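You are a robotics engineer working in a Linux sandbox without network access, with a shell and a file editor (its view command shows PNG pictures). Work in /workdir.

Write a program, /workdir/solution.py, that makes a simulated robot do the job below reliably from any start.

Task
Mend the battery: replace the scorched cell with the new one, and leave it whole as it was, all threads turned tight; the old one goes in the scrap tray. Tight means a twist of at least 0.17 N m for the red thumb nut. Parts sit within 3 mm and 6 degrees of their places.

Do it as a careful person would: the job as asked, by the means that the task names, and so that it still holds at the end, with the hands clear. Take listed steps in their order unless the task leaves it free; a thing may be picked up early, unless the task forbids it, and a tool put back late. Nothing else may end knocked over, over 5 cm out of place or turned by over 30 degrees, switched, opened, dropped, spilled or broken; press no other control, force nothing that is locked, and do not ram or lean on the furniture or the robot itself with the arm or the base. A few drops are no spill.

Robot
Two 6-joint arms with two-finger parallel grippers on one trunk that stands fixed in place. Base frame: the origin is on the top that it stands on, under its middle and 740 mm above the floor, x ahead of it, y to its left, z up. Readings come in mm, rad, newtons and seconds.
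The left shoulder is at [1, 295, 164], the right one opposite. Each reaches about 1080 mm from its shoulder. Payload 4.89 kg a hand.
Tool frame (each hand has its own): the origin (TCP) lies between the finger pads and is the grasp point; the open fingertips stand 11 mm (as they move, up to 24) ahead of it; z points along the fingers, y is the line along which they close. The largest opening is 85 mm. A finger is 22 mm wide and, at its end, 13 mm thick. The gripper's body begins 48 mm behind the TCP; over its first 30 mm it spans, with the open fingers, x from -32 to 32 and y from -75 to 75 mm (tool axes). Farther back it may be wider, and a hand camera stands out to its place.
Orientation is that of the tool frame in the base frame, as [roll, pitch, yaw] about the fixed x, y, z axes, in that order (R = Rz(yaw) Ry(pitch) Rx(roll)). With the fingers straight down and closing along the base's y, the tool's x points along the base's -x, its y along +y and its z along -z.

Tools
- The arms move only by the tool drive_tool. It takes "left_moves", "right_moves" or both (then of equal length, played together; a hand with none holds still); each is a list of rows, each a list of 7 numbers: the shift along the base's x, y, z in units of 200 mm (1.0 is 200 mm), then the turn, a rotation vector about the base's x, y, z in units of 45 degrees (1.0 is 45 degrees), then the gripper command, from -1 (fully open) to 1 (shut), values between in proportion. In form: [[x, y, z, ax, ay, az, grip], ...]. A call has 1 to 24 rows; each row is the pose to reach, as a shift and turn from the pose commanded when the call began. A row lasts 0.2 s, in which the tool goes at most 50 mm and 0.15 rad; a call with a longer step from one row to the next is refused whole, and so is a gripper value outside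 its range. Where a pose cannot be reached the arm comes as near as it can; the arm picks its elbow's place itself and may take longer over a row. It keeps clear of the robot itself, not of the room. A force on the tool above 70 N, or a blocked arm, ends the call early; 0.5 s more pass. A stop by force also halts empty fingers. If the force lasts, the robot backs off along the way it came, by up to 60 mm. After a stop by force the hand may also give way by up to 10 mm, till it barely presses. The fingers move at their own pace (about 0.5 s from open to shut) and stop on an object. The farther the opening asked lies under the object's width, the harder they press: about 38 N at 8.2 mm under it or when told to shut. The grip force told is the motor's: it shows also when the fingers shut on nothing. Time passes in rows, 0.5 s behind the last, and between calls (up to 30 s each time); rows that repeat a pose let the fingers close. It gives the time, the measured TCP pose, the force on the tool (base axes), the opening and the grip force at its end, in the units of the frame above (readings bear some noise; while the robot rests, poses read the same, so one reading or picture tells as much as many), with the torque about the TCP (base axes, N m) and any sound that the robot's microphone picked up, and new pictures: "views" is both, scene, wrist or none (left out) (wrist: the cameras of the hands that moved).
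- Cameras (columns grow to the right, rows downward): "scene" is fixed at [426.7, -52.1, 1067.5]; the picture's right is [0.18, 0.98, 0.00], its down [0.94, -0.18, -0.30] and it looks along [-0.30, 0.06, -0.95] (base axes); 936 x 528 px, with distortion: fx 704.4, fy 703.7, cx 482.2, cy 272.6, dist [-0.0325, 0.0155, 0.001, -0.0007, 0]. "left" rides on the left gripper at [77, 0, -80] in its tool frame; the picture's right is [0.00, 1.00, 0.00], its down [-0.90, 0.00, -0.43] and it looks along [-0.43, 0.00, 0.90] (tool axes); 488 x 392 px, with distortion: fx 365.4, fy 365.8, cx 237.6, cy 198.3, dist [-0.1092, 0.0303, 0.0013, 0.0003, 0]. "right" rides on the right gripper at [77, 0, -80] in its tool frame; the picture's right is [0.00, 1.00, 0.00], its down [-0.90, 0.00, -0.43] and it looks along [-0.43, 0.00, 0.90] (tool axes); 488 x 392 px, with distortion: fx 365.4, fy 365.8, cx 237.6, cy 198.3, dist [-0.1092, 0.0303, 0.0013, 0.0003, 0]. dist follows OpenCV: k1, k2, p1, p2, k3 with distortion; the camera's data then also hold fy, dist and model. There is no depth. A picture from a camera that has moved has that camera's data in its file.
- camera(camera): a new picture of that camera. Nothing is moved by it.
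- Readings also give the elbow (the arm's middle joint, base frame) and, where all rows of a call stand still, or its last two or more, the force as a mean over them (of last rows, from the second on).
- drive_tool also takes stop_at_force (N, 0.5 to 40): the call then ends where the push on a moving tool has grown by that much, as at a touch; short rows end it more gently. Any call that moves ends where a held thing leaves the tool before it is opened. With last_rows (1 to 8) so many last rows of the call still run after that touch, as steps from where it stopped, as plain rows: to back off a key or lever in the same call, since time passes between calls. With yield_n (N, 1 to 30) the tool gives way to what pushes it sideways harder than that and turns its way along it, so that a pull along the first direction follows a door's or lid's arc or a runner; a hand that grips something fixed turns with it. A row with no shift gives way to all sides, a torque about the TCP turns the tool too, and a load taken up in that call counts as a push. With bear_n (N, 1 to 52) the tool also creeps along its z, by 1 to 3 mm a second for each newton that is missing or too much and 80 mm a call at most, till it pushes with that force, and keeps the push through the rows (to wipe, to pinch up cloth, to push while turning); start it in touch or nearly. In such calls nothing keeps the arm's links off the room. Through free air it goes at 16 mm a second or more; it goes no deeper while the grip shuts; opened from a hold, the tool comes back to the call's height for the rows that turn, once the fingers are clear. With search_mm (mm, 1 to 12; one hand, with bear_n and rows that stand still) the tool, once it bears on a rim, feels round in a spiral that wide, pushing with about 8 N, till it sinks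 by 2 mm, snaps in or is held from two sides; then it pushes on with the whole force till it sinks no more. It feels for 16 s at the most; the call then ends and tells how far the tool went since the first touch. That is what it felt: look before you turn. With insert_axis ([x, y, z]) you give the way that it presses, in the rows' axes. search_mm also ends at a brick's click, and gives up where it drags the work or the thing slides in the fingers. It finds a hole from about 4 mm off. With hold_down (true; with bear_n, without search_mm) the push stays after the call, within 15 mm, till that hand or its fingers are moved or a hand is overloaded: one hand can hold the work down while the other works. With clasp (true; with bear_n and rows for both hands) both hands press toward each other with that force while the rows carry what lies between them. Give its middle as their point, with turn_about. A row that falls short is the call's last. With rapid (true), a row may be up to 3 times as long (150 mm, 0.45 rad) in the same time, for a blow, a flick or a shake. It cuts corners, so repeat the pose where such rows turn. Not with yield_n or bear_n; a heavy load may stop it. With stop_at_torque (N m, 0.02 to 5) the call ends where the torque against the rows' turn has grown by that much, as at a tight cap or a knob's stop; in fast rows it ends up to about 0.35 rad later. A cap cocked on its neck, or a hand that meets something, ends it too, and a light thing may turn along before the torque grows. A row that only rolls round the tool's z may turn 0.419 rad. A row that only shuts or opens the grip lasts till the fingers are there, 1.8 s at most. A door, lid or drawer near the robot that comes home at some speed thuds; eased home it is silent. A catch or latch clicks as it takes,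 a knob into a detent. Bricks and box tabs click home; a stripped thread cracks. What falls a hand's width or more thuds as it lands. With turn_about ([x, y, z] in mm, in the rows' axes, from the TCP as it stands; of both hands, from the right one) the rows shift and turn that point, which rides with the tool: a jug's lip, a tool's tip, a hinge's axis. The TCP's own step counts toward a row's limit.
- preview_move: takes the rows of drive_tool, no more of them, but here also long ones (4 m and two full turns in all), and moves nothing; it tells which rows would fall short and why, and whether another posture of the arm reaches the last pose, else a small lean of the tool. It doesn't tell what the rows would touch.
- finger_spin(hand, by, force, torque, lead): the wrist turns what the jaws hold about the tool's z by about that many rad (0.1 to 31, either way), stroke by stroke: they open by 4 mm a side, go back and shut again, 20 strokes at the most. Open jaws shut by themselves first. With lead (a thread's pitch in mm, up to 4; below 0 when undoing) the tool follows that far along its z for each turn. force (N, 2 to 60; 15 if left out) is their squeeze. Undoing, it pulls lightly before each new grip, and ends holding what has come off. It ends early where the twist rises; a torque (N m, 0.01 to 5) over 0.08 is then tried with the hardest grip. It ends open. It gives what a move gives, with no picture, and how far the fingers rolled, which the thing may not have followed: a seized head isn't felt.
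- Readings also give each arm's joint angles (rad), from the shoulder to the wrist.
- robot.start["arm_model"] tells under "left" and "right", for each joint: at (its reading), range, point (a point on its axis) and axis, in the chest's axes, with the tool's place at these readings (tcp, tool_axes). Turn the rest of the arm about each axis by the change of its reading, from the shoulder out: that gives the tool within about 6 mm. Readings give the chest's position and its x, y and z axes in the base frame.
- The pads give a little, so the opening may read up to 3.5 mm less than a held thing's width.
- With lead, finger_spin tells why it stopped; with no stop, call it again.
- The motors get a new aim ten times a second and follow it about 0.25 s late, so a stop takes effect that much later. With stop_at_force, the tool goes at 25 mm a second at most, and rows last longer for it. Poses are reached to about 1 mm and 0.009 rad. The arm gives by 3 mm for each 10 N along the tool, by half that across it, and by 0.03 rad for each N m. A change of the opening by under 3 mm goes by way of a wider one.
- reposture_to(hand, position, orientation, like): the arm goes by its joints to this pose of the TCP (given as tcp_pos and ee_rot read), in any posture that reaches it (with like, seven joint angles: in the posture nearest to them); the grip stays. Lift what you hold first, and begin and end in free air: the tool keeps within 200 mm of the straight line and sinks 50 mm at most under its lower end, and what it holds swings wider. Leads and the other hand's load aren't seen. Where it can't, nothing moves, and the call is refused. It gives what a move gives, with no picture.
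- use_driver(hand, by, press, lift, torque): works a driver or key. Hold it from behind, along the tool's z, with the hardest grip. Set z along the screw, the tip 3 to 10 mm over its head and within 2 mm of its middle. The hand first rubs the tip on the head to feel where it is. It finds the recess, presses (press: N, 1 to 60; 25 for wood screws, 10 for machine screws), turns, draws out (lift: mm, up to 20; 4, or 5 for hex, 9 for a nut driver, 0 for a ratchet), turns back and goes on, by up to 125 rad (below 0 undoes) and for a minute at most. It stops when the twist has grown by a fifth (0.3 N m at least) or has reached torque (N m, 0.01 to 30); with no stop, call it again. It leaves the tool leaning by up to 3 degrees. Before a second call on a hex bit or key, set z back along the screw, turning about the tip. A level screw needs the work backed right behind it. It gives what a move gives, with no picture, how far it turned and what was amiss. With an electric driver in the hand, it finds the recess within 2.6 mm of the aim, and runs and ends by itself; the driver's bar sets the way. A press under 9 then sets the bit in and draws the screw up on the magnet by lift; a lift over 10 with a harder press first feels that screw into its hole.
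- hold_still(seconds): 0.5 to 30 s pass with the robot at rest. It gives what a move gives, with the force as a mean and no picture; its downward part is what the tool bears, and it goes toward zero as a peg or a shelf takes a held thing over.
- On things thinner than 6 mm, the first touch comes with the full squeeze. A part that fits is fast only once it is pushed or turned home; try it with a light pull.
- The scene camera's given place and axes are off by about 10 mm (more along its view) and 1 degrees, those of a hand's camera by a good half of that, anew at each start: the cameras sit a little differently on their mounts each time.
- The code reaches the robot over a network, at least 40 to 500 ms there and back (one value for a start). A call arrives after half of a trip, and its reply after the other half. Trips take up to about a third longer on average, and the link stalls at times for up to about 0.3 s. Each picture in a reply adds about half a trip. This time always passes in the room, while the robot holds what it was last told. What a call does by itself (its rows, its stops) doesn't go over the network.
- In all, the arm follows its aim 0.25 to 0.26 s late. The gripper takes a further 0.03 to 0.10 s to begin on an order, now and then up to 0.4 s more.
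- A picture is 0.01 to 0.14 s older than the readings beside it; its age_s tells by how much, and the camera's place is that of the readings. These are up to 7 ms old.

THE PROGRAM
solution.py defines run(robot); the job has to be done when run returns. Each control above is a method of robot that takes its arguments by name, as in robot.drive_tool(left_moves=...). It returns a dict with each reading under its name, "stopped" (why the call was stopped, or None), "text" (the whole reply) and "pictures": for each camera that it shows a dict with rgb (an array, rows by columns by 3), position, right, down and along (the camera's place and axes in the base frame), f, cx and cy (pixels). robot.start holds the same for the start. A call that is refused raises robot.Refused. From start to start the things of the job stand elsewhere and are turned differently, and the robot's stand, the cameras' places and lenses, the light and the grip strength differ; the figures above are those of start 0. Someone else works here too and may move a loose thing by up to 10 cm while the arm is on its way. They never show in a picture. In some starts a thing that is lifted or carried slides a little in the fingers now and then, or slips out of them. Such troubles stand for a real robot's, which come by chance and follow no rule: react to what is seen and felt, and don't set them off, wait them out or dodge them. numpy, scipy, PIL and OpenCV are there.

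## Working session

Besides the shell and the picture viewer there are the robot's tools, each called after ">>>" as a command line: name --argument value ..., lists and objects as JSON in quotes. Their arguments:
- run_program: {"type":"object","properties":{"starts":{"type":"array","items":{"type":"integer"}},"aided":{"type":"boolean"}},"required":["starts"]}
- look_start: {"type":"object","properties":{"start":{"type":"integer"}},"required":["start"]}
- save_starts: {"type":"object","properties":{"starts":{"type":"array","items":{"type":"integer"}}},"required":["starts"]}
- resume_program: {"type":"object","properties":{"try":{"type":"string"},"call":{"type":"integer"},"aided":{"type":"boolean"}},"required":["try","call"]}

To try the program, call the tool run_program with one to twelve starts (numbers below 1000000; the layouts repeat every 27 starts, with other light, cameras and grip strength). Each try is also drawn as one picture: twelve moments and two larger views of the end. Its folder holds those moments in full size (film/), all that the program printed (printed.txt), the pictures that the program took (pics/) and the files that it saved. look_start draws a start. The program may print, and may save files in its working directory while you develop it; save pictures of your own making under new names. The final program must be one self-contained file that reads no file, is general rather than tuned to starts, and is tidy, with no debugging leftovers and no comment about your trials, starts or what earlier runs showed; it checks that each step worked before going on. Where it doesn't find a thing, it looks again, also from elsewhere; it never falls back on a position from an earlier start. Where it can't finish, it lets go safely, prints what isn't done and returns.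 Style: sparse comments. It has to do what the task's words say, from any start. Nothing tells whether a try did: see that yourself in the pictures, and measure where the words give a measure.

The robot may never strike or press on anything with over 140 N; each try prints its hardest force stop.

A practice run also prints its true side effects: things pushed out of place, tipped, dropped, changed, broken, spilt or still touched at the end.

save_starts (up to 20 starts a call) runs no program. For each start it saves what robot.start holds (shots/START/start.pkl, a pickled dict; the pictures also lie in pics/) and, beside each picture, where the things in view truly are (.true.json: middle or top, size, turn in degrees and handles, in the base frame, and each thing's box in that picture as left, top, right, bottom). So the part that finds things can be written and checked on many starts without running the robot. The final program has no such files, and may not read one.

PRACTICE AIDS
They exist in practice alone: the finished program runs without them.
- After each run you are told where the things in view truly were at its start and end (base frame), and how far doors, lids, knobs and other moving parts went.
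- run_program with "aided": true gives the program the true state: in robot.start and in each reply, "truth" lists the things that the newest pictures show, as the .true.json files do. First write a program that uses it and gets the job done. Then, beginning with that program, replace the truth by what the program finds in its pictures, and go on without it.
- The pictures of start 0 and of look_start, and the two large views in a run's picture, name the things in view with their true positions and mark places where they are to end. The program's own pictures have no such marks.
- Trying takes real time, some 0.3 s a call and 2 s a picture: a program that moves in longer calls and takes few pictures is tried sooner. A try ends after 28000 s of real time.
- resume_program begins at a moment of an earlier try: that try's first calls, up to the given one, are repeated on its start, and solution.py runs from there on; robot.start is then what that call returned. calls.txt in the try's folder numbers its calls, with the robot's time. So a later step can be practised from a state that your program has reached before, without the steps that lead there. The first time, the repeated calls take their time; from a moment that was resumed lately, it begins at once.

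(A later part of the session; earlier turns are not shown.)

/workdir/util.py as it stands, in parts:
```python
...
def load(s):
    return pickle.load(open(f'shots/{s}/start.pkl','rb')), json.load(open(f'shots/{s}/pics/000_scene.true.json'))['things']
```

```bash
cd /workdir && cp v/solution_033.py solution.py; for s in 5411 5417 5413; do echo == $s; sed -e 's/np.float64//g; s/, /,/g; s/\b0\.\([0-9][0-9]\)/.\1/g' runs/038_start$s/probe.txt | grep -v "^left\|^chest"; done
```

```text
== 5411
long rest
   [(52.4,.36,(-87.83)),(.16,(-88.12)),(.12,(-88.18)),(.11,(-88.18)),(0.1,(-88.18)),(.11,(-88.18)),(.14,(-88.18)),(.12,(-88.18)),(.06,(-88.18)),(.09,(-88.18)),(.13,(-88.18)),(.07,(-88.18)),(.09,(-88.18)),(0.1,(-88.18)),(.11,(-88.18)),(.11,(-88.18)),(.12,(-88.18))]
[54.0]
time_s: 106.9
right_tcp_pos: [129.4,-20.3,110.2]
right_ee_rot: [-3.14,0.0,-1.539]
right_contact_force: [-0.1,-0.2,0.6]
right_mean force: [.16,-.16,.16]
right_wrist_torque: [.05,-.01,.12]
right_finger_gap: 24.7
right_grip_force: 44.9
right_joint angles: [1.063,-.072,0.0,2.288,2.218,1.571,-.539]
right_elbow: [39.5,-443.7,584.8]
loosen
   [(107.7,-0.1,(-84.8)),(-.05,(-84.68)),(-.01,(-84.57)),(-.01,(-84.57))]
[54.0]
   [(114.0,-.21,(-81.02)),(-.07,(-80.79)),(-.04,(-80.67)),(-.04,(-80.67))]
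[56.0]
   [(120.3,-.28,(-76.89)),(-.08,(-76.49)),(-.04,(-76.38)),(-.03,(-76.38))]
[59.0]
   [(126.6,-.22,(-72.88)),(-.07,(-72.59)),(.01,(-72.48)),(-.07,(-72.48))]
[63.0]
   [(132.9,-.19,(-68.93)),(-.02,(-68.7)),(-.05,(-68.7)),(-.01,(-68.7))]
[66.0]
   [(139.2,-.22,(-64.8)),(-0.1,(-64.52)),(-.04,(-64.52)),(-.01,(-64.52))]
[71.0]
.04/.03 .05/.07 .10/.06 .10/.01 .15/.05 .15/.08 [72.0] .19/.05 .17/.05 .27/.08 .29/.16 .31/.13 .35/.13 [55.0] .39/.15 .42/.23 .43/.14 .25/.18 .33/.12 .27/.22 [45.0] .21/.10 .14/.14 .12/.14 .14/.15 .27/.10 .47/.19 [43.0] grip 45.0
== 5417
finger_spin .17 ['time_s: 60.3','fingers rolled: .035','strokes: 2','stopped: the twist at the wrist rose to the torque asked for'] -67 [73.0]
finger_spin .25 ['time_s: 76.3','fingers rolled: .035','strokes: 2','stopped: the twist at the wrist rose to the torque asked for'] -66 [66.0]
finger_spin .35 ['time_s: 93.1','fingers rolled: .332','strokes: 2','stopped: the twist at the wrist rose to the torque asked for'] -79 [56.0]
1 deg steps .02 .06 .04 .09 .05 .06 .09 .07 .06 .10 [80.0] .11 .15 .13 .12 .20 .20 .17 .17 .17 .19 [70.0] .18 .20 .21 .24 .22 .28 .22 .28 .23 .24 [61.0] .25 .28 .25 .32 .33 .32 .33 .36 .35 .35 [52.0] .37 .33 .39 .33 .38 .33 .34 .34 .29 .28 [48.0] .28 .23 .26 .24 .27 .23 .23 .19 .19 .12 [46.0]
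== 5413
stroke 0 45 peak .41 [] [46.0]
   [(89.8,.37,(-120.38)),(.19,(-120.78)),(.11,(-120.89)),(.11,(-120.89)),(.15,(-120.89)),(.11,(-120.89)),(.12,(-120.89)),(.09,(-120.89))]
stroke 1 36 peak .46 [] [36.0]
   [(145.7,.41,(-106.51)),(.22,(-106.91)),(.15,(-107.03)),(.17,(-107.03)),(.12,(-107.03)),(.16,(-107.03)),(.11,(-107.03)),(.13,(-107.09))]
stroke 2 36 peak .46 [] [30.0]
   [(199.2,.44,(-106.68)),(.23,(-107.09)),(.24,(-107.09)),(0.2,(-107.09)),(.14,(-107.2)),(.14,(-107.2)),(.14,(-107.2)),(.12,(-107.2))]
stroke 3 40 peak .47 [] [24.0]
   [(257.2,.45,(-112.7)),(.24,(-113.1)),(.28,(-113.1)),(.22,(-113.22)),(.19,(-113.22)),(.17,(-113.22)),(.17,(-113.22)),(.17,(-113.27))]
stroke 4 44 peak .51 [] [18.0]
   [(319.9,.37,(-118.49)),(.19,(-118.83)),(.22,(-118.83)),(.15,(-118.89)),(.08,(-118.89)),(.09,(-118.89)),(0.1,(-119.0)),(.08,(-119.0))]
stroke 5 47 peak .48 [] [13.0]
   [(382.5,.38,(-123.3)),(.22,(-123.42)),(.25,(-123.47)),(0.2,(-123.59)),(.15,(-123.59)),(.14,(-123.59)),(.11,(-123.7)),(.14,(-123.7))]
```

```bash
cd /workdir && cp v/solution_033.py solution.py && md5sum solution.py && tail -14 solution.py
```

```text
e1e637caacc0538b3c71a8e49f2da133  solution.py
                print(f"Trouble: {trouble}.")


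def run(robot):
    job = Job(robot)
    steps = job.steps()
    for index, (name, step) in enumerate(steps):
        try:
            job.attempt(step)
        except Exception as reason:
            job.let_go()
            print(f"Stopped: {reason}. Not done: {'; '.join(name for name, _ in steps[index:])}.")
            return
        print(f"Done: {name}.")
```

>>> run_program --starts '[27021,27022,27023,27025,27026,27018,27002,27007,27008,27019,27024,27000]'

```text
start 27021: the program ran to its end; ended at 997 s after 611 calls; force stops 0; side effects: none; picture: runs/039_start27021/film.png
truly, at the start (base frame, mm): green cell middle [154.0, -28.0, 45.0], turned 90.0 degrees; green cell middle [154.0, -4.0, 45.0], turned 90.0 degrees; green cell middle [154.0, 20.0, 45.0], turned 90.0 degrees; green cell middle [154.0, 44.0, 45.0], turned 90.0 degrees; new cell middle [283.0, -51.0, 33.0], turned 93.0 degrees; green cell middle [106.0, -28.0, 45.0], turned 90.0 degrees; orange pack lid middle [130.0, 20.0, 91.0], turned 90.0 degrees; red thumb nut middle [130.0, -20.0, 92.0], turned 90.0 degrees; red thumb nut middle [130.0, 60.0, 92.0], turned 90.0 degrees; scorched cell middle [154.0, 68.0, 45.0], turned 90.0 degrees; scrap tray top [69.0, 222.0, 4.0], turned 65.0 degrees; purple sample tube middle [245.0, 619.0, 42.0], turned 90.0 degrees; green sample tube middle [245.0, 563.0, 42.0], turned 90.0 degrees; red sample tube middle [245.0, 675.0, 42.0], turned 90.0 degrees; blue sample tube middle [245.0, 731.0, 42.0], turned 90.0 degrees; cell holder middle [130.0, 20.0, 54.0], turned 90.0 degrees
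truly, at the end (base frame, mm): green cell middle [153.0, -29.0, 45.0], turned 90.0 degrees; green cell middle [154.0, -5.0, 45.0], turned 90.0 degrees; green cell middle [154.0, 19.0, 45.0], turned 89.0 degrees; green cell middle [155.0, 43.0, 45.0], turned 89.0 degrees; new cell middle [155.0, 67.0, 45.0], turned 54.0 degrees; green cell middle [105.0, -29.0, 45.0], turned 90.0 degrees; orange pack lid middle [130.0, 20.0, 91.0], turned 89.0 degrees; red thumb nut middle [130.0, -20.0, 92.0], turned 2.0 degrees; red thumb nut middle [131.0, 60.0, 92.0], turned 125.0 degrees; scorched cell middle [69.0, 221.0, 37.0], turned 130.0 degrees; scrap tray top [69.0, 222.0, 4.0], turned 65.0 degrees; cell holder middle [130.0, 20.0, 54.0], turned 89.0 degrees
Done: find the pack.
Done: get the new cell ready.
Done: take the first nut off.
Done: take the second nut off.
Done: take the lid off.
Done: find the scorched cell.
Done: put the scorched cell in the scrap tray.
Done: put the new cell in.
Done: put the lid on.
The nut holds 0.27 N m.
Done: screw the first nut tight.
The nut holds 0.23 N m.
Done: screw the second nut tight.
The nut holds 0.27 N m.
Done: check the first nut again.
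Done: withdraw the hand.

start 27022: the program ran to its end; ended at 855 s after 375 calls; force stops 0; side effects: none; picture: runs/039_start27022/film.png
truly, at the start (base frame, mm): green cell middle [154.0, -128.0, 45.0], turned 90.0 degrees; green cell middle [154.0, -104.0, 45.0], turned 90.0 degrees; green cell middle [154.0, -80.0, 45.0], turned 90.0 degrees; green cell middle [154.0, -56.0, 45.0], turned 90.0 degrees; new cell middle [286.0, 88.0, 33.0], turned -164.0 degrees; green cell middle [106.0, -56.0, 45.0], turned 90.0 degrees; green cell middle [106.0, -32.0, 45.0], turned 90.0 degrees; orange pack lid middle [130.0, -80.0, 91.0], turned 90.0 degrees; red thumb nut middle [130.0, -120.0, 92.0], turned 90.0 degrees; red thumb nut middle [130.0, -40.0, 92.0], turned 90.0 degrees; scorched cell middle [154.0, -32.0, 45.0], turned 90.0 degrees; scrap tray top [45.0, 163.0, 4.0], turned 60.0 degrees
truly, at the end (base frame, mm): green cell middle [153.0, -129.0, 45.0], turned 90.0 degrees; green cell middle [154.0, -105.0, 45.0], turned 89.0 degrees; green cell middle [154.0, -81.0, 45.0], turned 90.0 degrees; green cell middle [155.0, -57.0, 45.0], turned 91.0 degrees; new cell middle [155.0, -32.0, 45.0], turned 155.0 degrees; green cell middle [107.0, -56.0, 45.0], turned 90.0 degrees; green cell middle [107.0, -32.0, 45.0], turned 89.0 degrees; orange pack lid middle [130.0, -79.0, 91.0], turned 89.0 degrees; red thumb nut middle [130.0, -120.0, 92.0], turned 95.0 degrees; red thumb nut middle [131.0, -40.0, 92.0], turned 115.0 degrees; cell holder middle [130.0, -80.0, 54.0], turned 89.0 degrees; scrap tray middle [45.0, 163.0, 15.0], turned 60.0 degrees
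Done: find the pack.
Done: get the new cell ready.
Done: take the first nut off.
Done: take the second nut off.
Done: take the lid off.
Done: find the scorched cell.
Done: put the scorched cell in the scrap tray.
Done: put the new cell in.
Done: put the lid on.
The nut holds 0.26 N m.
Done: screw the first nut tight.
The nut holds 0.28 N m.
Done: screw the second nut tight.
The nut holds 0.30 N m.
Done: check the first nut again.
Done: withdraw the hand.

start 27023: the program ran to its end; ended at 1123 s after 435 calls; force stops 0; side effects: none; picture: runs/039_start27023/film.png
truly, at the start (base frame, mm): green cell middle [104.0, -178.0, 45.0], turned 90.0 degrees; green cell middle [104.0, -154.0, 45.0], turned 90.0 degrees; green cell middle [104.0, -130.0, 45.0], turned 90.0 degrees; green cell middle [104.0, -106.0, 45.0], turned 90.0 degrees; new cell middle [224.0, 31.0, 33.0], turned -26.0 degrees; green cell middle [56.0, -82.0, 45.0], turned 90.0 degrees; orange pack lid middle [80.0, -130.0, 91.0], turned 90.0 degrees; red thumb nut middle [80.0, -170.0, 92.0], turned 90.0 degrees; red thumb nut middle [80.0, -90.0, 92.0], turned 90.0 degrees; scorched cell middle [104.0, -82.0, 45.0], turned 90.0 degrees
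truly, at the end (base frame, mm): green cell middle [103.0, -178.0, 45.0], turned 89.0 degrees; green cell middle [104.0, -154.0, 45.0], turned 89.0 degrees; green cell middle [104.0, -130.0, 45.0], turned 89.0 degrees; green cell middle [104.0, -106.0, 45.0], turned 89.0 degrees; new cell middle [105.0, -82.0, 45.0], turned -67.0 degrees; green cell middle [56.0, -81.0, 45.0], turned 90.0 degrees; orange pack lid middle [80.0, -129.0, 91.0], turned 89.0 degrees; red thumb nut middle [79.0, -170.0, 92.0], turned -5.0 degrees; red thumb nut middle [81.0, -90.0, 92.0], turned -18.0 degrees; scorched cell middle [67.0, 146.0, 37.0], turned 129.0 degrees; scrap tray top [66.0, 147.0, 4.0], turned 102.0 degrees; cell holder middle [80.0, -130.0, 54.0], turned 89.0 degrees; scrap tray middle [66.0, 147.0, 15.0], turned 102.0 degrees
Done: find the pack.
Done: get the new cell ready.
Done: take the first nut off.
Done: take the second nut off.
Done: take the lid off.
Done: find the scorched cell.
Done: put the scorched cell in the scrap tray.
Done: put the new cell in.
Done: put the lid on.
The nut holds 0.25 N m.
Done: screw the first nut tight.
Trouble: the nut is not where it was.
The nut holds 0.25 N m.
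Done: screw the second nut tight.
The nut holds 0.23 N m.
Done: check the first nut again.
Done: withdraw the hand.

start 27025: the program ran to its end; ended at 964 s after 407 calls; force stops 0; side effects: none; picture: runs/039_start27025/film.png
truly, at the start (base frame, mm): green cell middle [104.0, -178.0, 45.0], turned 90.0 degrees; green cell middle [104.0, -154.0, 45.0], turned 90.0 degrees; green cell middle [104.0, -130.0, 45.0], turned 90.0 degrees; green cell middle [104.0, -106.0, 45.0], turned 90.0 degrees; new cell middle [-21.0, -182.0, 33.0], turned -67.0 degrees; green cell middle [56.0, -106.0, 45.0], turned 90.0 degrees; green cell middle [56.0, -82.0, 45.0], turned 90.0 degrees; orange pack lid middle [80.0, -130.0, 91.0], turned 90.0 degrees; red thumb nut middle [80.0, -170.0, 92.0], turned 90.0 degrees; red thumb nut middle [80.0, -90.0, 92.0], turned 90.0 degrees; scorched cell middle [104.0, -82.0, 45.0], turned 90.0 degrees; scrap tray top [87.0, 142.0, 4.0], turned 78.0 degrees
truly, at the end (base frame, mm): green cell middle [104.0, -179.0, 45.0], turned 89.0 degrees; green cell middle [104.0, -155.0, 45.0], turned 89.0 degrees; green cell middle [104.0, -131.0, 45.0], turned 88.0 degrees; green cell middle [105.0, -106.0, 45.0], turned 89.0 degrees; new cell middle [105.0, -83.0, 45.0], turned -138.0 degrees; green cell middle [56.0, -106.0, 45.0], turned 90.0 degrees; green cell middle [57.0, -82.0, 45.0], turned 90.0 degrees; orange pack lid middle [80.0, -130.0, 91.0], turned 90.0 degrees; red thumb nut middle [79.0, -170.0, 92.0], turned 97.0 degrees; red thumb nut middle [81.0, -90.0, 92.0], turned 125.0 degrees; scorched cell middle [90.0, 142.0, 37.0], turned 130.0 degrees; scrap tray top [87.0, 142.0, 4.0],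 turned 78.0 degrees; cell holder middle [80.0, -130.0, 54.0], turned 89.0 degrees; scrap tray middle [87.0, 142.0, 15.0], turned 78.0 degrees
Done: find the pack.
Done: get the new cell ready.
Done: take the first nut off.
Done: take the second nut off.
Done: take the lid off.
Done: find the scorched cell.
Done: put the scorched cell in the scrap tray.
Done: put the new cell in.
Done: put the lid on.
The nut holds 0.22 N m.
Done: screw the first nut tight.
The nut holds 0.26 N m.
Done: screw the second nut tight.
The nut holds 0.28 N m.
Done: check the first nut again.
Done: withdraw the hand.

start 27026: the program ran to its end; ended at 899 s after 404 calls; force stops 0; side effects: none; picture: runs/039_start27026/film.png
truly, at the start (base frame, mm): green cell middle [104.0, -178.0, 45.0], turned 90.0 degrees; green cell middle [104.0, -154.0, 45.0], turned 90.0 degrees; green cell middle [104.0, -130.0, 45.0], turned 90.0 degrees; green cell middle [104.0, -106.0, 45.0], turned 90.0 degrees; green cell middle [56.0, -82.0, 45.0], turned 90.0 degrees; orange pack lid middle [80.0, -130.0, 91.0], turned 90.0 degrees; red thumb nut middle [80.0, -170.0, 92.0], turned 90.0 degrees; red thumb nut middle [80.0, -90.0, 92.0], turned 90.0 degrees; scorched cell middle [104.0, -82.0, 45.0], turned 90.0 degrees
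truly, at the end (base frame, mm): green cell middle [103.0, -179.0, 45.0], turned 91.0 degrees; green cell middle [104.0, -155.0, 45.0], turned 91.0 degrees; green cell middle [104.0, -130.0, 45.0], turned 89.0 degrees; green cell middle [104.0, -106.0, 45.0], turned 90.0 degrees; new cell middle [105.0, -82.0, 45.0], turned 170.0 degrees; green cell middle [57.0, -81.0, 45.0], turned 91.0 degrees; orange pack lid middle [79.0, -130.0, 91.0], turned 89.0 degrees; red thumb nut middle [79.0, -170.0, 92.0], turned 127.0 degrees; red thumb nut middle [81.0, -90.0, 92.0], turned 147.0 degrees; scorched cell middle [44.0, 149.0, 37.0], turned 131.0 degrees; scrap tray top [22.0, 144.0, 4.0], turned 104.0 degrees; cell holder middle [80.0, -130.0, 54.0], turned 89.0 degrees; scrap tray middle [22.0, 144.0, 15.0], turned 104.0 degrees
Done: find the pack.
Done: get the new cell ready.
Done: take the first nut off.
Done: take the second nut off.
Done: take the lid off.
Done: find the scorched cell.
Done: put the scorched cell in the scrap tray.
Done: put the new cell in.
Done: put the lid on.
The nut holds 0.23 N m.
Done: screw the first nut tight.
The nut holds 0.23 N m.
Done: screw the second nut tight.
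The nut holds 0.27 N m.
Done: check the first nut again.
Done: withdraw the hand.

start 27018: the program ran to its end; ended at 1067 s after 569 calls; force stops 0; side effects: none; picture: runs/039_start27018/film.png
truly, at the start (base frame, mm): green cell middle [154.0, -28.0, 45.0], turned 90.0 degrees; green cell middle [154.0, -4.0, 45.0], turned 90.0 degrees; green cell middle [154.0, 20.0, 45.0], turned 90.0 degrees; green cell middle [154.0, 44.0, 45.0], turned 90.0 degrees; new cell middle [175.0, 153.0, 9.0], turned 2.0 degrees; green cell middle [106.0, -28.0, 45.0], turned 90.0 degrees; orange pack lid middle [130.0, 20.0, 91.0], turned 90.0 degrees; red thumb nut middle [130.0, -20.0, 92.0], turned 90.0 degrees; red thumb nut middle [130.0, 60.0, 92.0], turned 90.0 degrees; scorched cell middle [154.0, 68.0, 45.0], turned 90.0 degrees; scrap tray top [73.0, 221.0, 4.0], turned 87.0 degrees; green sample tube middle [245.0, 563.0, 42.0], turned 90.0 degrees; purple sample tube middle [245.0, 619.0, 42.0], turned 90.0 degrees; red sample tube middle [245.0, 675.0, 42.0], turned 90.0 degrees; blue sample tube middle [245.0, 731.0, 42.0], turned 90.0 degrees; cell holder middle [130.0, 20.0, 54.0], turned 90.0 degrees
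truly, at the end (base frame, mm): green cell middle [153.0, -29.0, 45.0], turned 88.0 degrees; green cell middle [154.0, -5.0, 45.0], turned 88.0 degrees; green cell middle [154.0, 19.0, 45.0], turned 88.0 degrees; green cell middle [155.0, 44.0, 45.0], turned 88.0 degrees; new cell middle [155.0, 68.0, 45.0], turned -65.0 degrees; green cell middle [105.0, -28.0, 45.0], turned 90.0 degrees; orange pack lid middle [130.0, 20.0, 91.0], turned 89.0 degrees; red thumb nut middle [129.0, -20.0, 92.0], turned 4.0 degrees; red thumb nut middle [131.0, 60.0, 92.0], turned 127.0 degrees; scorched cell middle [75.0, 221.0, 37.0], turned 130.0 degrees; cell holder middle [130.0, 20.0, 54.0], turned 89.0 degrees
Done: find the pack.
Done: get the new cell ready.
Done: take the first nut off.
Done: take the second nut off.
Done: take the lid off.
Done: find the scorched cell.
Done: put the scorched cell in the scrap tray.
Done: put the new cell in.
Done: put the lid on.
The nut holds 0.25 N m.
Done: screw the first nut tight.
The nut holds 0.23 N m.
Done: screw the second nut tight.
The nut holds 0.24 N m.
Done: check the first nut again.
Done: withdraw the hand.

start 27002: the program ran to its end; ended at 1139 s after 456 calls; force stops 0; side effects: none; picture: runs/039_start27002/film.png
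truly, at the start (base frame, mm): green cell middle [154.0, -128.0, 45.0], turned 90.0 degrees; green cell middle [154.0, -104.0, 45.0], turned 90.0 degrees; green cell middle [154.0, -80.0, 45.0], turned 90.0 degrees; green cell middle [154.0, -56.0, 45.0], turned 90.0 degrees; new cell middle [154.0, 53.0, 9.0], turned 1.0 degrees; green cell middle [106.0, -56.0, 45.0], turned 90.0 degrees; green cell middle [106.0, -32.0, 45.0], turned 90.0 degrees; orange pack lid middle [130.0, -80.0, 91.0], turned 90.0 degrees; red thumb nut middle [130.0, -120.0, 92.0], turned 90.0 degrees; red thumb nut middle [130.0, -40.0, 92.0], turned 90.0 degrees; scorched cell middle [154.0, -32.0, 45.0], turned 90.0 degrees; scrap tray top [30.0, 169.0, 4.0], turned 110.0 degrees
truly, at the end (base frame, mm): green cell middle [153.0, -128.0, 45.0], turned 90.0 degrees; green cell middle [154.0, -104.0, 45.0], turned 90.0 degrees; green cell middle [154.0, -80.0, 45.0], turned 89.0 degrees; green cell middle [155.0, -56.0, 45.0], turned 90.0 degrees; new cell middle [155.0, -32.0, 45.0], turned 93.0 degrees; green cell middle [106.0, -55.0, 45.0], turned 91.0 degrees; green cell middle [107.0, -31.0, 45.0], turned 91.0 degrees; orange pack lid middle [130.0, -79.0, 91.0], turned 89.0 degrees; red thumb nut middle [129.0, -120.0, 92.0], turned 121.0 degrees; red thumb nut middle [131.0, -40.0, 92.0], turned 120.0 degrees; cell holder middle [130.0, -80.0, 54.0], turned 89.0 degrees
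Done: find the pack.
Done: get the new cell ready.
Done: take the first nut off.
Done: take the second nut off.
Done: take the lid off.
Done: find the scorched cell.
Done: put the scorched cell in the scrap tray.
Done: put the new cell in.
Done: put the lid on.
The nut holds 0.26 N m.
Done: screw the first nut tight.
The nut holds 0.25 N m.
Done: screw the second nut tight.
The nut holds 0.24 N m.
Done: check the first nut again.
Done: withdraw the hand.

start 27007: the program ran to its end; ended at 897 s after 421 calls; force stops 0; side effects: none; picture: runs/039_start27007/film.png
truly, at the start (base frame, mm): green cell middle [154.0, -128.0, 45.0], turned 90.0 degrees; green cell middle [154.0, -104.0, 45.0], turned 90.0 degrees; green cell middle [154.0, -80.0, 45.0], turned 90.0 degrees; green cell middle [154.0, -56.0, 45.0], turned 90.0 degrees; new cell middle [238.0, -108.0, 9.0], turned 86.0 degrees; green cell middle [106.0, -56.0, 45.0], turned 90.0 degrees; green cell middle [106.0, -32.0, 45.0], turned 90.0 degrees; orange pack lid middle [130.0, -80.0, 91.0], turned 90.0 degrees; red thumb nut middle [130.0, -120.0, 92.0], turned 90.0 degrees; red thumb nut middle [130.0, -40.0, 92.0], turned 90.0 degrees; scorched cell middle [154.0, -32.0, 45.0], turned 90.0 degrees; scrap tray top [106.0, 175.0, 4.0], turned 118.0 degrees
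truly, at the end (base frame, mm): green cell middle [154.0, -128.0, 45.0], turned 90.0 degrees; green cell middle [154.0, -104.0, 45.0], turned 89.0 degrees; green cell middle [154.0, -80.0, 45.0], turned 89.0 degrees; green cell middle [155.0, -56.0, 45.0], turned 89.0 degrees; new cell middle [155.0, -32.0, 45.0], turned 83.0 degrees; green cell middle [106.0, -55.0, 45.0], turned 90.0 degrees; green cell middle [106.0, -31.0, 45.0], turned 90.0 degrees; orange pack lid middle [130.0, -79.0, 91.0], turned 89.0 degrees; red thumb nut middle [129.0, -120.0, 92.0], turned 96.0 degrees; red thumb nut middle [131.0, -40.0, 92.0], turned -20.0 degrees; scorched cell middle [106.0, 175.0, 37.0], turned 131.0 degrees; scrap tray top [106.0, 175.0, 4.0], turned 118.0 degrees; cell holder middle [130.0, -80.0, 54.0], turned 89.0 degrees; scrap tray middle [106.0, 175.0, 15.0], turned 118.0 degrees
Done: find the pack.
Done: get the new cell ready.
Done: take the first nut off.
Done: take the second nut off.
Done: take the lid off.
Done: find the scorched cell.
Done: put the scorched cell in the scrap tray.
Done: put the new cell in.
Trouble: the lid is not where it was.
Done: put the lid on.
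The nut holds 0.27 N m.
Done: screw the first nut tight.
The nut holds 0.27 N m.
Done: screw the second nut tight.
The nut holds 0.27 N m.
Done: check the first nut again.
Done: withdraw the hand.

start 27008: the program ran to its end; ended at 1027 s after 435 calls; force stops 0; side effects: none; picture: runs/039_start27008/film.png
truly, at the start (base frame, mm): green cell middle [104.0, -178.0, 45.0], turned 90.0 degrees; green cell middle [104.0, -154.0, 45.0], turned 90.0 degrees; green cell middle [104.0, -130.0, 45.0], turned 90.0 degrees; green cell middle [104.0, -106.0, 45.0], turned 90.0 degrees; new cell middle [193.0, -223.0, 9.0], turned 92.0 degrees; green cell middle [56.0, -106.0, 45.0], turned 90.0 degrees; green cell middle [56.0, -82.0, 45.0], turned 90.0 degrees; orange pack lid middle [80.0, -130.0, 91.0], turned 90.0 degrees; red thumb nut middle [80.0, -170.0, 92.0], turned 90.0 degrees; red thumb nut middle [80.0, -90.0, 92.0], turned 90.0 degrees; scorched cell middle [104.0, -82.0, 45.0], turned 90.0 degrees; scrap tray top [107.0, 141.0, 4.0], turned 109.0 degrees
truly, at the end (base frame, mm): green cell middle [103.0, -179.0, 45.0], turned 91.0 degrees; green cell middle [104.0, -154.0, 45.0], turned 89.0 degrees; green cell middle [104.0, -130.0, 45.0], turned 90.0 degrees; green cell middle [105.0, -106.0, 45.0], turned 89.0 degrees; new cell middle [105.0, -82.0, 45.0], turned 109.0 degrees; green cell middle [56.0, -105.0, 45.0], turned 91.0 degrees; green cell middle [57.0, -81.0, 45.0], turned 91.0 degrees; orange pack lid middle [80.0, -129.0, 91.0], turned 89.0 degrees; red thumb nut middle [79.0, -170.0, 92.0], turned 38.0 degrees; red thumb nut middle [81.0, -90.0, 92.0], turned 119.0 degrees; scorched cell middle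 [107.0, 139.0, 37.0], turned 131.0 degrees; scrap tray top [107.0, 141.0, 4.0], turned 109.0 degrees; cell holder middle [80.0, -130.0, 54.0], turned 89.0 degrees; scrap tray middle [107.0, 141.0, 15.0], turned 109.0 degrees
Done: find the pack.
Done: get the new cell ready.
Done: take the first nut off.
Done: take the second nut off.
Done: take the lid off.
Done: find the scorched cell.
Done: put the scorched cell in the scrap tray.
Done: put the new cell in.
Done: put the lid on.
The nut holds 0.25 N m.
Done: screw the first nut tight.
The nut holds 0.24 N m.
Done: screw the second nut tight.
The nut holds 0.22 N m.
Done: check the first nut again.
Done: withdraw the hand.

start 27019: the program ran to its end; ended at 971 s after 434 calls; force stops 0; side effects: none; picture: runs/039_start27019/film.png
truly, at the start (base frame, mm): green cell middle [154.0, -128.0, 45.0], turned 90.0 degrees; green cell middle [154.0, -104.0, 45.0], turned 90.0 degrees; green cell middle [154.0, -80.0, 45.0], turned 90.0 degrees; green cell middle [154.0, -56.0, 45.0], turned 90.0 degrees; new cell middle [87.0, -264.0, 33.0], turned 153.0 degrees; green cell middle [106.0, -56.0, 45.0], turned 90.0 degrees; green cell middle [106.0, -32.0, 45.0], turned 90.0 degrees; orange pack lid middle [130.0, -80.0, 91.0], turned 90.0 degrees; red thumb nut middle [130.0, -120.0, 92.0], turned 90.0 degrees; red thumb nut middle [130.0, -40.0, 92.0], turned 90.0 degrees; scorched cell middle [154.0, -32.0, 45.0], turned 90.0 degrees; scrap tray top [83.0, 121.0, 4.0], turned 86.0 degrees
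truly, at the end (base frame, mm): green cell middle [153.0, -129.0, 45.0], turned 89.0 degrees; green cell middle [154.0, -105.0, 45.0], turned 89.0 degrees; green cell middle [154.0, -81.0, 45.0], turned 88.0 degrees; green cell middle [155.0, -56.0, 45.0], turned 89.0 degrees; new cell middle [155.0, -32.0, 45.0], turned 111.0 degrees; green cell middle [106.0, -56.0, 45.0], turned 90.0 degrees; green cell middle [106.0, -31.0, 45.0], turned 90.0 degrees; orange pack lid middle [130.0, -79.0, 91.0], turned 89.0 degrees; red thumb nut middle [129.0, -120.0, 92.0], turned 16.0 degrees; red thumb nut middle [131.0, -40.0, 92.0], turned 129.0 degrees; scorched cell middle [84.0, 120.0, 37.0], turned 130.0 degrees; scrap tray top [83.0, 121.0, 4.0], turned 86.0 degrees; cell holder middle [130.0, -80.0, 54.0], turned 89.0 degrees; scrap tray middle [83.0, 121.0, 15.0], turned 86.0 degrees
Done: find the pack.
Done: get the new cell ready.
Done: take the first nut off.
Done: take the second nut off.
Done: take the lid off.
Done: find the scorched cell.
Done: put the scorched cell in the scrap tray.
Done: put the new cell in.
Done: put the lid on.
Trouble: the nut is not where it was.
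The nut holds 0.22 N m.
Done: screw the first nut tight.
The nut holds 0.23 N m.
Done: screw the second nut tight.
The nut holds 0.23 N m.
Done: check the first nut again.
Done: withdraw the hand.

start 27024: the program ran to its end; ended at 953 s after 423 calls; force stops 0; side effects: none; picture: runs/039_start27024/film.png
truly, at the start (base frame, mm): green cell middle [154.0, -128.0, 45.0], turned 90.0 degrees; green cell middle [154.0, -104.0, 45.0], turned 90.0 degrees; green cell middle [154.0, -80.0, 45.0], turned 90.0 degrees; green cell middle [154.0, -56.0, 45.0], turned 90.0 degrees; new cell middle [55.0, 55.0, 33.0], turned -22.0 degrees; green cell middle [106.0, -32.0, 45.0], turned 90.0 degrees; orange pack lid middle [130.0, -80.0, 91.0], turned 90.0 degrees; red thumb nut middle [130.0, -120.0, 92.0], turned 90.0 degrees; red thumb nut middle [130.0, -40.0, 92.0], turned 90.0 degrees; scorched cell middle [154.0, -32.0, 45.0], turned 90.0 degrees
truly, at the end (base frame, mm): green cell middle [153.0, -128.0, 45.0], turned 90.0 degrees; green cell middle [153.0, -104.0, 45.0], turned 89.0 degrees; green cell middle [154.0, -80.0, 45.0], turned 89.0 degrees; green cell middle [154.0, -56.0, 45.0], turned 90.0 degrees; new cell middle [155.0, -32.0, 45.0], turned -94.0 degrees; green cell middle [107.0, -31.0, 45.0], turned 90.0 degrees; orange pack lid middle [129.0, -79.0, 91.0], turned 89.0 degrees; red thumb nut middle [129.0, -120.0, 92.0], turned 100.0 degrees; red thumb nut middle [131.0, -40.0, 92.0], turned 125.0 degrees; scorched cell middle [127.0, 177.0, 37.0], turned 131.0 degrees; scrap tray top [125.0, 180.0, 4.0], turned 89.0 degrees; cell holder middle [130.0, -80.0, 54.0], turned 89.0 degrees; scrap tray middle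 [125.0, 180.0, 15.0], turned 89.0 degrees
Done: find the pack.
Done: get the new cell ready.
Done: take the first nut off.
Done: take the second nut off.
Done: take the lid off.
Done: find the scorched cell.
Done: put the scorched cell in the scrap tray.
Done: put the new cell in.
Done: put the lid on.
The nut holds 0.26 N m.
Done: screw the first nut tight.
The nut holds 0.29 N m.
Done: screw the second nut tight.
The nut holds 0.24 N m.
Done: check the first nut again.
Done: withdraw the hand.

start 27000: the program ran to its end; ended at 1114 s after 604 calls; force stops 0; side effects: none; picture: runs/039_start27000/film.png
truly, at the start (base frame, mm): green cell middle [154.0, -128.0, 45.0], turned 90.0 degrees; green cell middle [154.0, -104.0, 45.0], turned 90.0 degrees; green cell middle [154.0, -80.0, 45.0], turned 90.0 degrees; green cell middle [154.0, -56.0, 45.0], turned 90.0 degrees; new cell middle [157.0, -239.0, 33.0], turned -81.0 degrees; green cell middle [106.0, -32.0, 45.0], turned 90.0 degrees; orange pack lid middle [130.0, -80.0, 91.0], turned 90.0 degrees; red thumb nut middle [130.0, -120.0, 92.0], turned 90.0 degrees; red thumb nut middle [130.0, -40.0, 92.0], turned 90.0 degrees; scorched cell middle [154.0, -32.0, 45.0], turned 90.0 degrees; scrap tray top [28.0, 147.0, 4.0], turned -79.0 degrees
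truly, at the end (base frame, mm): green cell middle [153.0, -129.0, 45.0], turned 89.0 degrees; green cell middle [154.0, -105.0, 45.0], turned 88.0 degrees; green cell middle [154.0, -81.0, 45.0], turned 89.0 degrees; green cell middle [154.0, -57.0, 45.0], turned 91.0 degrees; new cell middle [154.0, -33.0, 45.0], turned -61.0 degrees; green cell middle [106.0, -32.0, 45.0], turned 89.0 degrees; orange pack lid middle [130.0, -81.0, 91.0], turned 88.0 degrees; red thumb nut middle [129.0, -120.0, 92.0], turned 100.0 degrees; red thumb nut middle [130.0, -40.0, 92.0], turned 114.0 degrees; scorched cell middle [25.0, 167.0, 37.0], turned 130.0 degrees; scrap tray top [28.0, 147.0, 4.0], turned -79.0 degrees; cell holder middle [130.0, -80.0, 54.0], turned 89.0 degrees; scrap tray middle [28.0, 147.0, 15.0], turned -79.0 degrees
Done: find the pack.
Done: get the new cell ready.
Done: take the first nut off.
Done: take the second nut off.
Done: take the lid off.
Done: find the scorched cell.
Done: put the scorched cell in the scrap tray.
Done: put the new cell in.
Done: put the lid on.
The nut holds 0.27 N m.
Done: screw the first nut tight.
The nut holds 0.27 N m.
Done: screw the second nut tight.
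The nut holds 0.28 N m.
Done: check the first nut again.
Done: withdraw the hand.
```

```bash
cd /workdir && python3 - <<'E'
import glob,cv2,numpy as np,json
def pics(s): return [(f,json.load(open(f[:-4]+'.json'))['position']) for f in sorted(glob.glob(f'runs/039_start{s}/pics/*_right.png'))]
ims=[]
def add(f,t):
    im=cv2.imread(f); cv2.putText(im,t,(5,20),0,0.6,(0,255,255),2); ims.append(im)
for s in (27022,27002):
    sel=[f for f,p in pics(s) if p[1]>90 and p[0]<135 and 200<p[2]<330]
    add(sel[-2 if s==27002 else -1],f'{s} tray')
for s,(x,y) in {27018:(154,68),27002:(154,-32),27007:(154,-32),27008:(104,-82)}.items():
    sel=[f for f,p in pics(s) if abs(p[0]-x-77)<12 and abs(p[1]-y)<12 and abs(p[2]-229.5)<12]
    add(sel[-1],f'{s} socket')
cv2.imwrite('v/check039.png',np.vstack([np.hstack(ims[:3]),np.hstack(ims[3:])]))
E
cmp solution.py runs/039_start27000/solution.py && echo same; cat runs/0{33,39}_*/printed.txt | grep -v "^Done" | sort | uniq -c
```

```text
same
      8 The nut holds 0.22 N m.
     18 The nut holds 0.23 N m.
     10 The nut holds 0.24 N m.
      7 The nut holds 0.25 N m.
      8 The nut holds 0.26 N m.
     12 The nut holds 0.27 N m.
      5 The nut holds 0.28 N m.
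      1 The nut holds 0.29 N m.
      2 The nut holds 0.30 N m.
      1 The nut holds 0.32 N m.
      1 Trouble: the lid is not where it was.
      2 Trouble: the nut is not where it was.
```

View /workdir/v/check039.png

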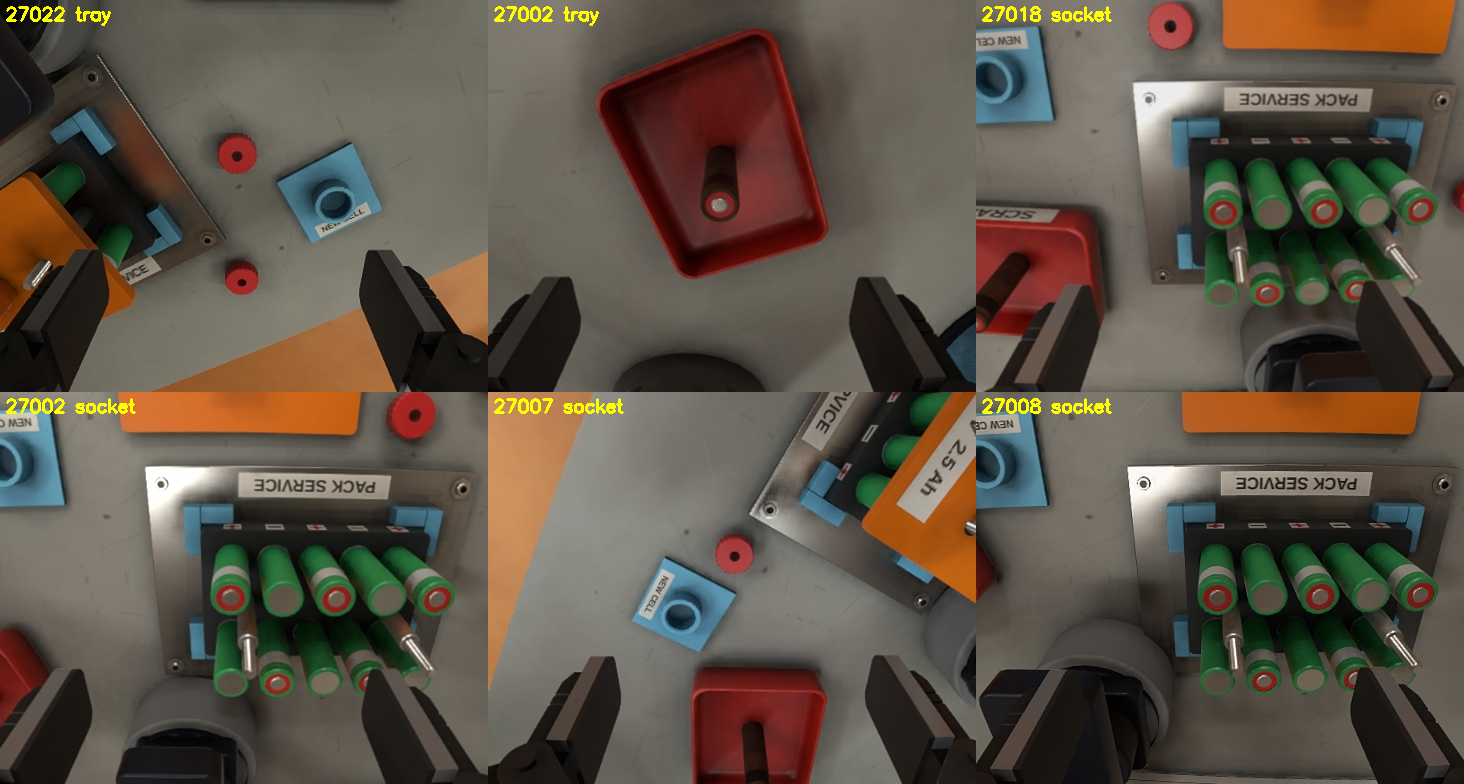

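```bash
cd /workdir; md5sum solution.py v/solution_033.py; wc -l solution.py; ls runs/039_start27022/ runs/039_start27022/pics | head -80; ls runs/039_start27007/pics | head -80
```

```text
e1e637caacc0538b3c71a8e49f2da133  solution.py
e1e637caacc0538b3c71a8e49f2da133  v/solution_033.py
1569 solution.py
runs/039_start27022/:
calls.txt
film
film.png
pics
printed.txt
solution.py

runs/039_start27022/pics:
000_left.json
000_left.png
000_right.json
000_right.png
000_scene.json
000_scene.png
008_right.json
008_right.png
011_right.json
011_right.png
015_right.json
015_right.png
018_right.json
018_right.png
022_right.json
022_right.png
026_right.json
026_right.png
030_right.json
030_right.png
044_right.json
044_right.png
093_right.json
093_right.png
138_right.json
138_right.png
158_right.json
158_right.png
162_right.json
162_right.png
165_right.json
165_right.png
168_right.json
168_right.png
182_right.json
182_right.png
191_right.json
191_right.png
194_right.json
194_right.png
197_right.json
197_right.png
200_right.json
200_right.png
206_right.json
206_right.png
230_right.json
230_right.png
233_right.json
233_right.png
236_right.json
236_right.png
244_right.json
244_right.png
263_right.json
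263_right.png
266_right.json
266_right.png
269_right.json
269_right.png
272_right.json
272_right.png
281_right.json
281_right.png
323_right.json
323_right.png
326_right.json
326_right.png
342_right.json
342_right.png
345_right.json
000_left.json
000_left.png
000_right.json
000_right.png
000_scene.json
000_scene.png
008_right.json
008_right.png
011_right.json
011_right.png
015_right.json
015_right.png
018_right.json
018_right.png
022_right.json
022_right.png
025_right.json
025_right.png
029_right.json
029_right.png
043_right.json
043_right.png
072_right.json
072_right.png
075_right.json
075_right.png
087_right.json
087_right.png
135_right.json
135_right.png
180_right.json
180_right.png
198_right.json
198_right.png
201_right.json
201_right.png
205_right.json
205_right.png
208_right.json
208_right.png
223_right.json
223_right.png
231_right.json
231_right.png
234_right.json
234_right.png
238_right.json
238_right.png
241_right.json
241_right.png
247_right.json
247_right.png
271_right.json
271_right.png
274_right.json
274_right.png
277_right.json
277_right.png
283_right.json
283_right.png
288_right.json
288_right.png
291_right.json
291_right.png
299_right.json
299_right.png
317_right.json
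317_right.png
321_right.json
321_right.png
324_right.json
324_right.png
327_right.json
327_right.png
333_right.json
333_right.png
371_right.json
371_right.png
374_right.json
374_right.png
```

```bash
cd /workdir; cat runs/039_start27022/printed.txt | head -60; echo ------; cat runs/039_start27007/printed.txt | head -60
python3 - <<'E'
import glob,cv2,numpy as np,os
for s in ('27022','27007'):
    fs=sorted(glob.glob(f'runs/039_start{s}/pics/*_right.png'))
    ims=[]
    for f in fs:
        im=cv2.imread(f); im=cv2.resize(im,(244,196),interpolation=cv2.INTER_AREA)
        cv2.putText(im,os.path.basename(f)[:3],(4,18),cv2.FONT_HERSHEY_SIMPLEX,0.6,(0,255,255),2)
        ims.append(im)
    n=7
    while len(ims)%n: ims.append(np.zeros_like(ims[0]))
    cv2.imwrite(f'v/sheet_{s}.png',np.vstack([np.hstack(ims[i:i+n]) for i in range(0,len(ims),n)]))
E
```

```text
Done: find the pack.
Done: get the new cell ready.
Done: take the first nut off.
Done: take the second nut off.
Done: take the lid off.
Done: find the scorched cell.
Done: put the scorched cell in the scrap tray.
Done: put the new cell in.
Done: put the lid on.
The nut holds 0.26 N m.
Done: screw the first nut tight.
The nut holds 0.28 N m.
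Done: screw the second nut tight.
The nut holds 0.30 N m.
Done: check the first nut again.
Done: withdraw the hand.
------
Done: find the pack.
Done: get the new cell ready.
Done: take the first nut off.
Done: take the second nut off.
Done: take the lid off.
Done: find the scorched cell.
Done: put the scorched cell in the scrap tray.
Done: put the new cell in.
Trouble: the lid is not where it was.
Done: put the lid on.
The nut holds 0.27 N m.
Done: screw the first nut tight.
The nut holds 0.27 N m.
Done: screw the second nut tight.
The nut holds 0.27 N m.
Done: check the first nut again.
Done: withdraw the hand.
```

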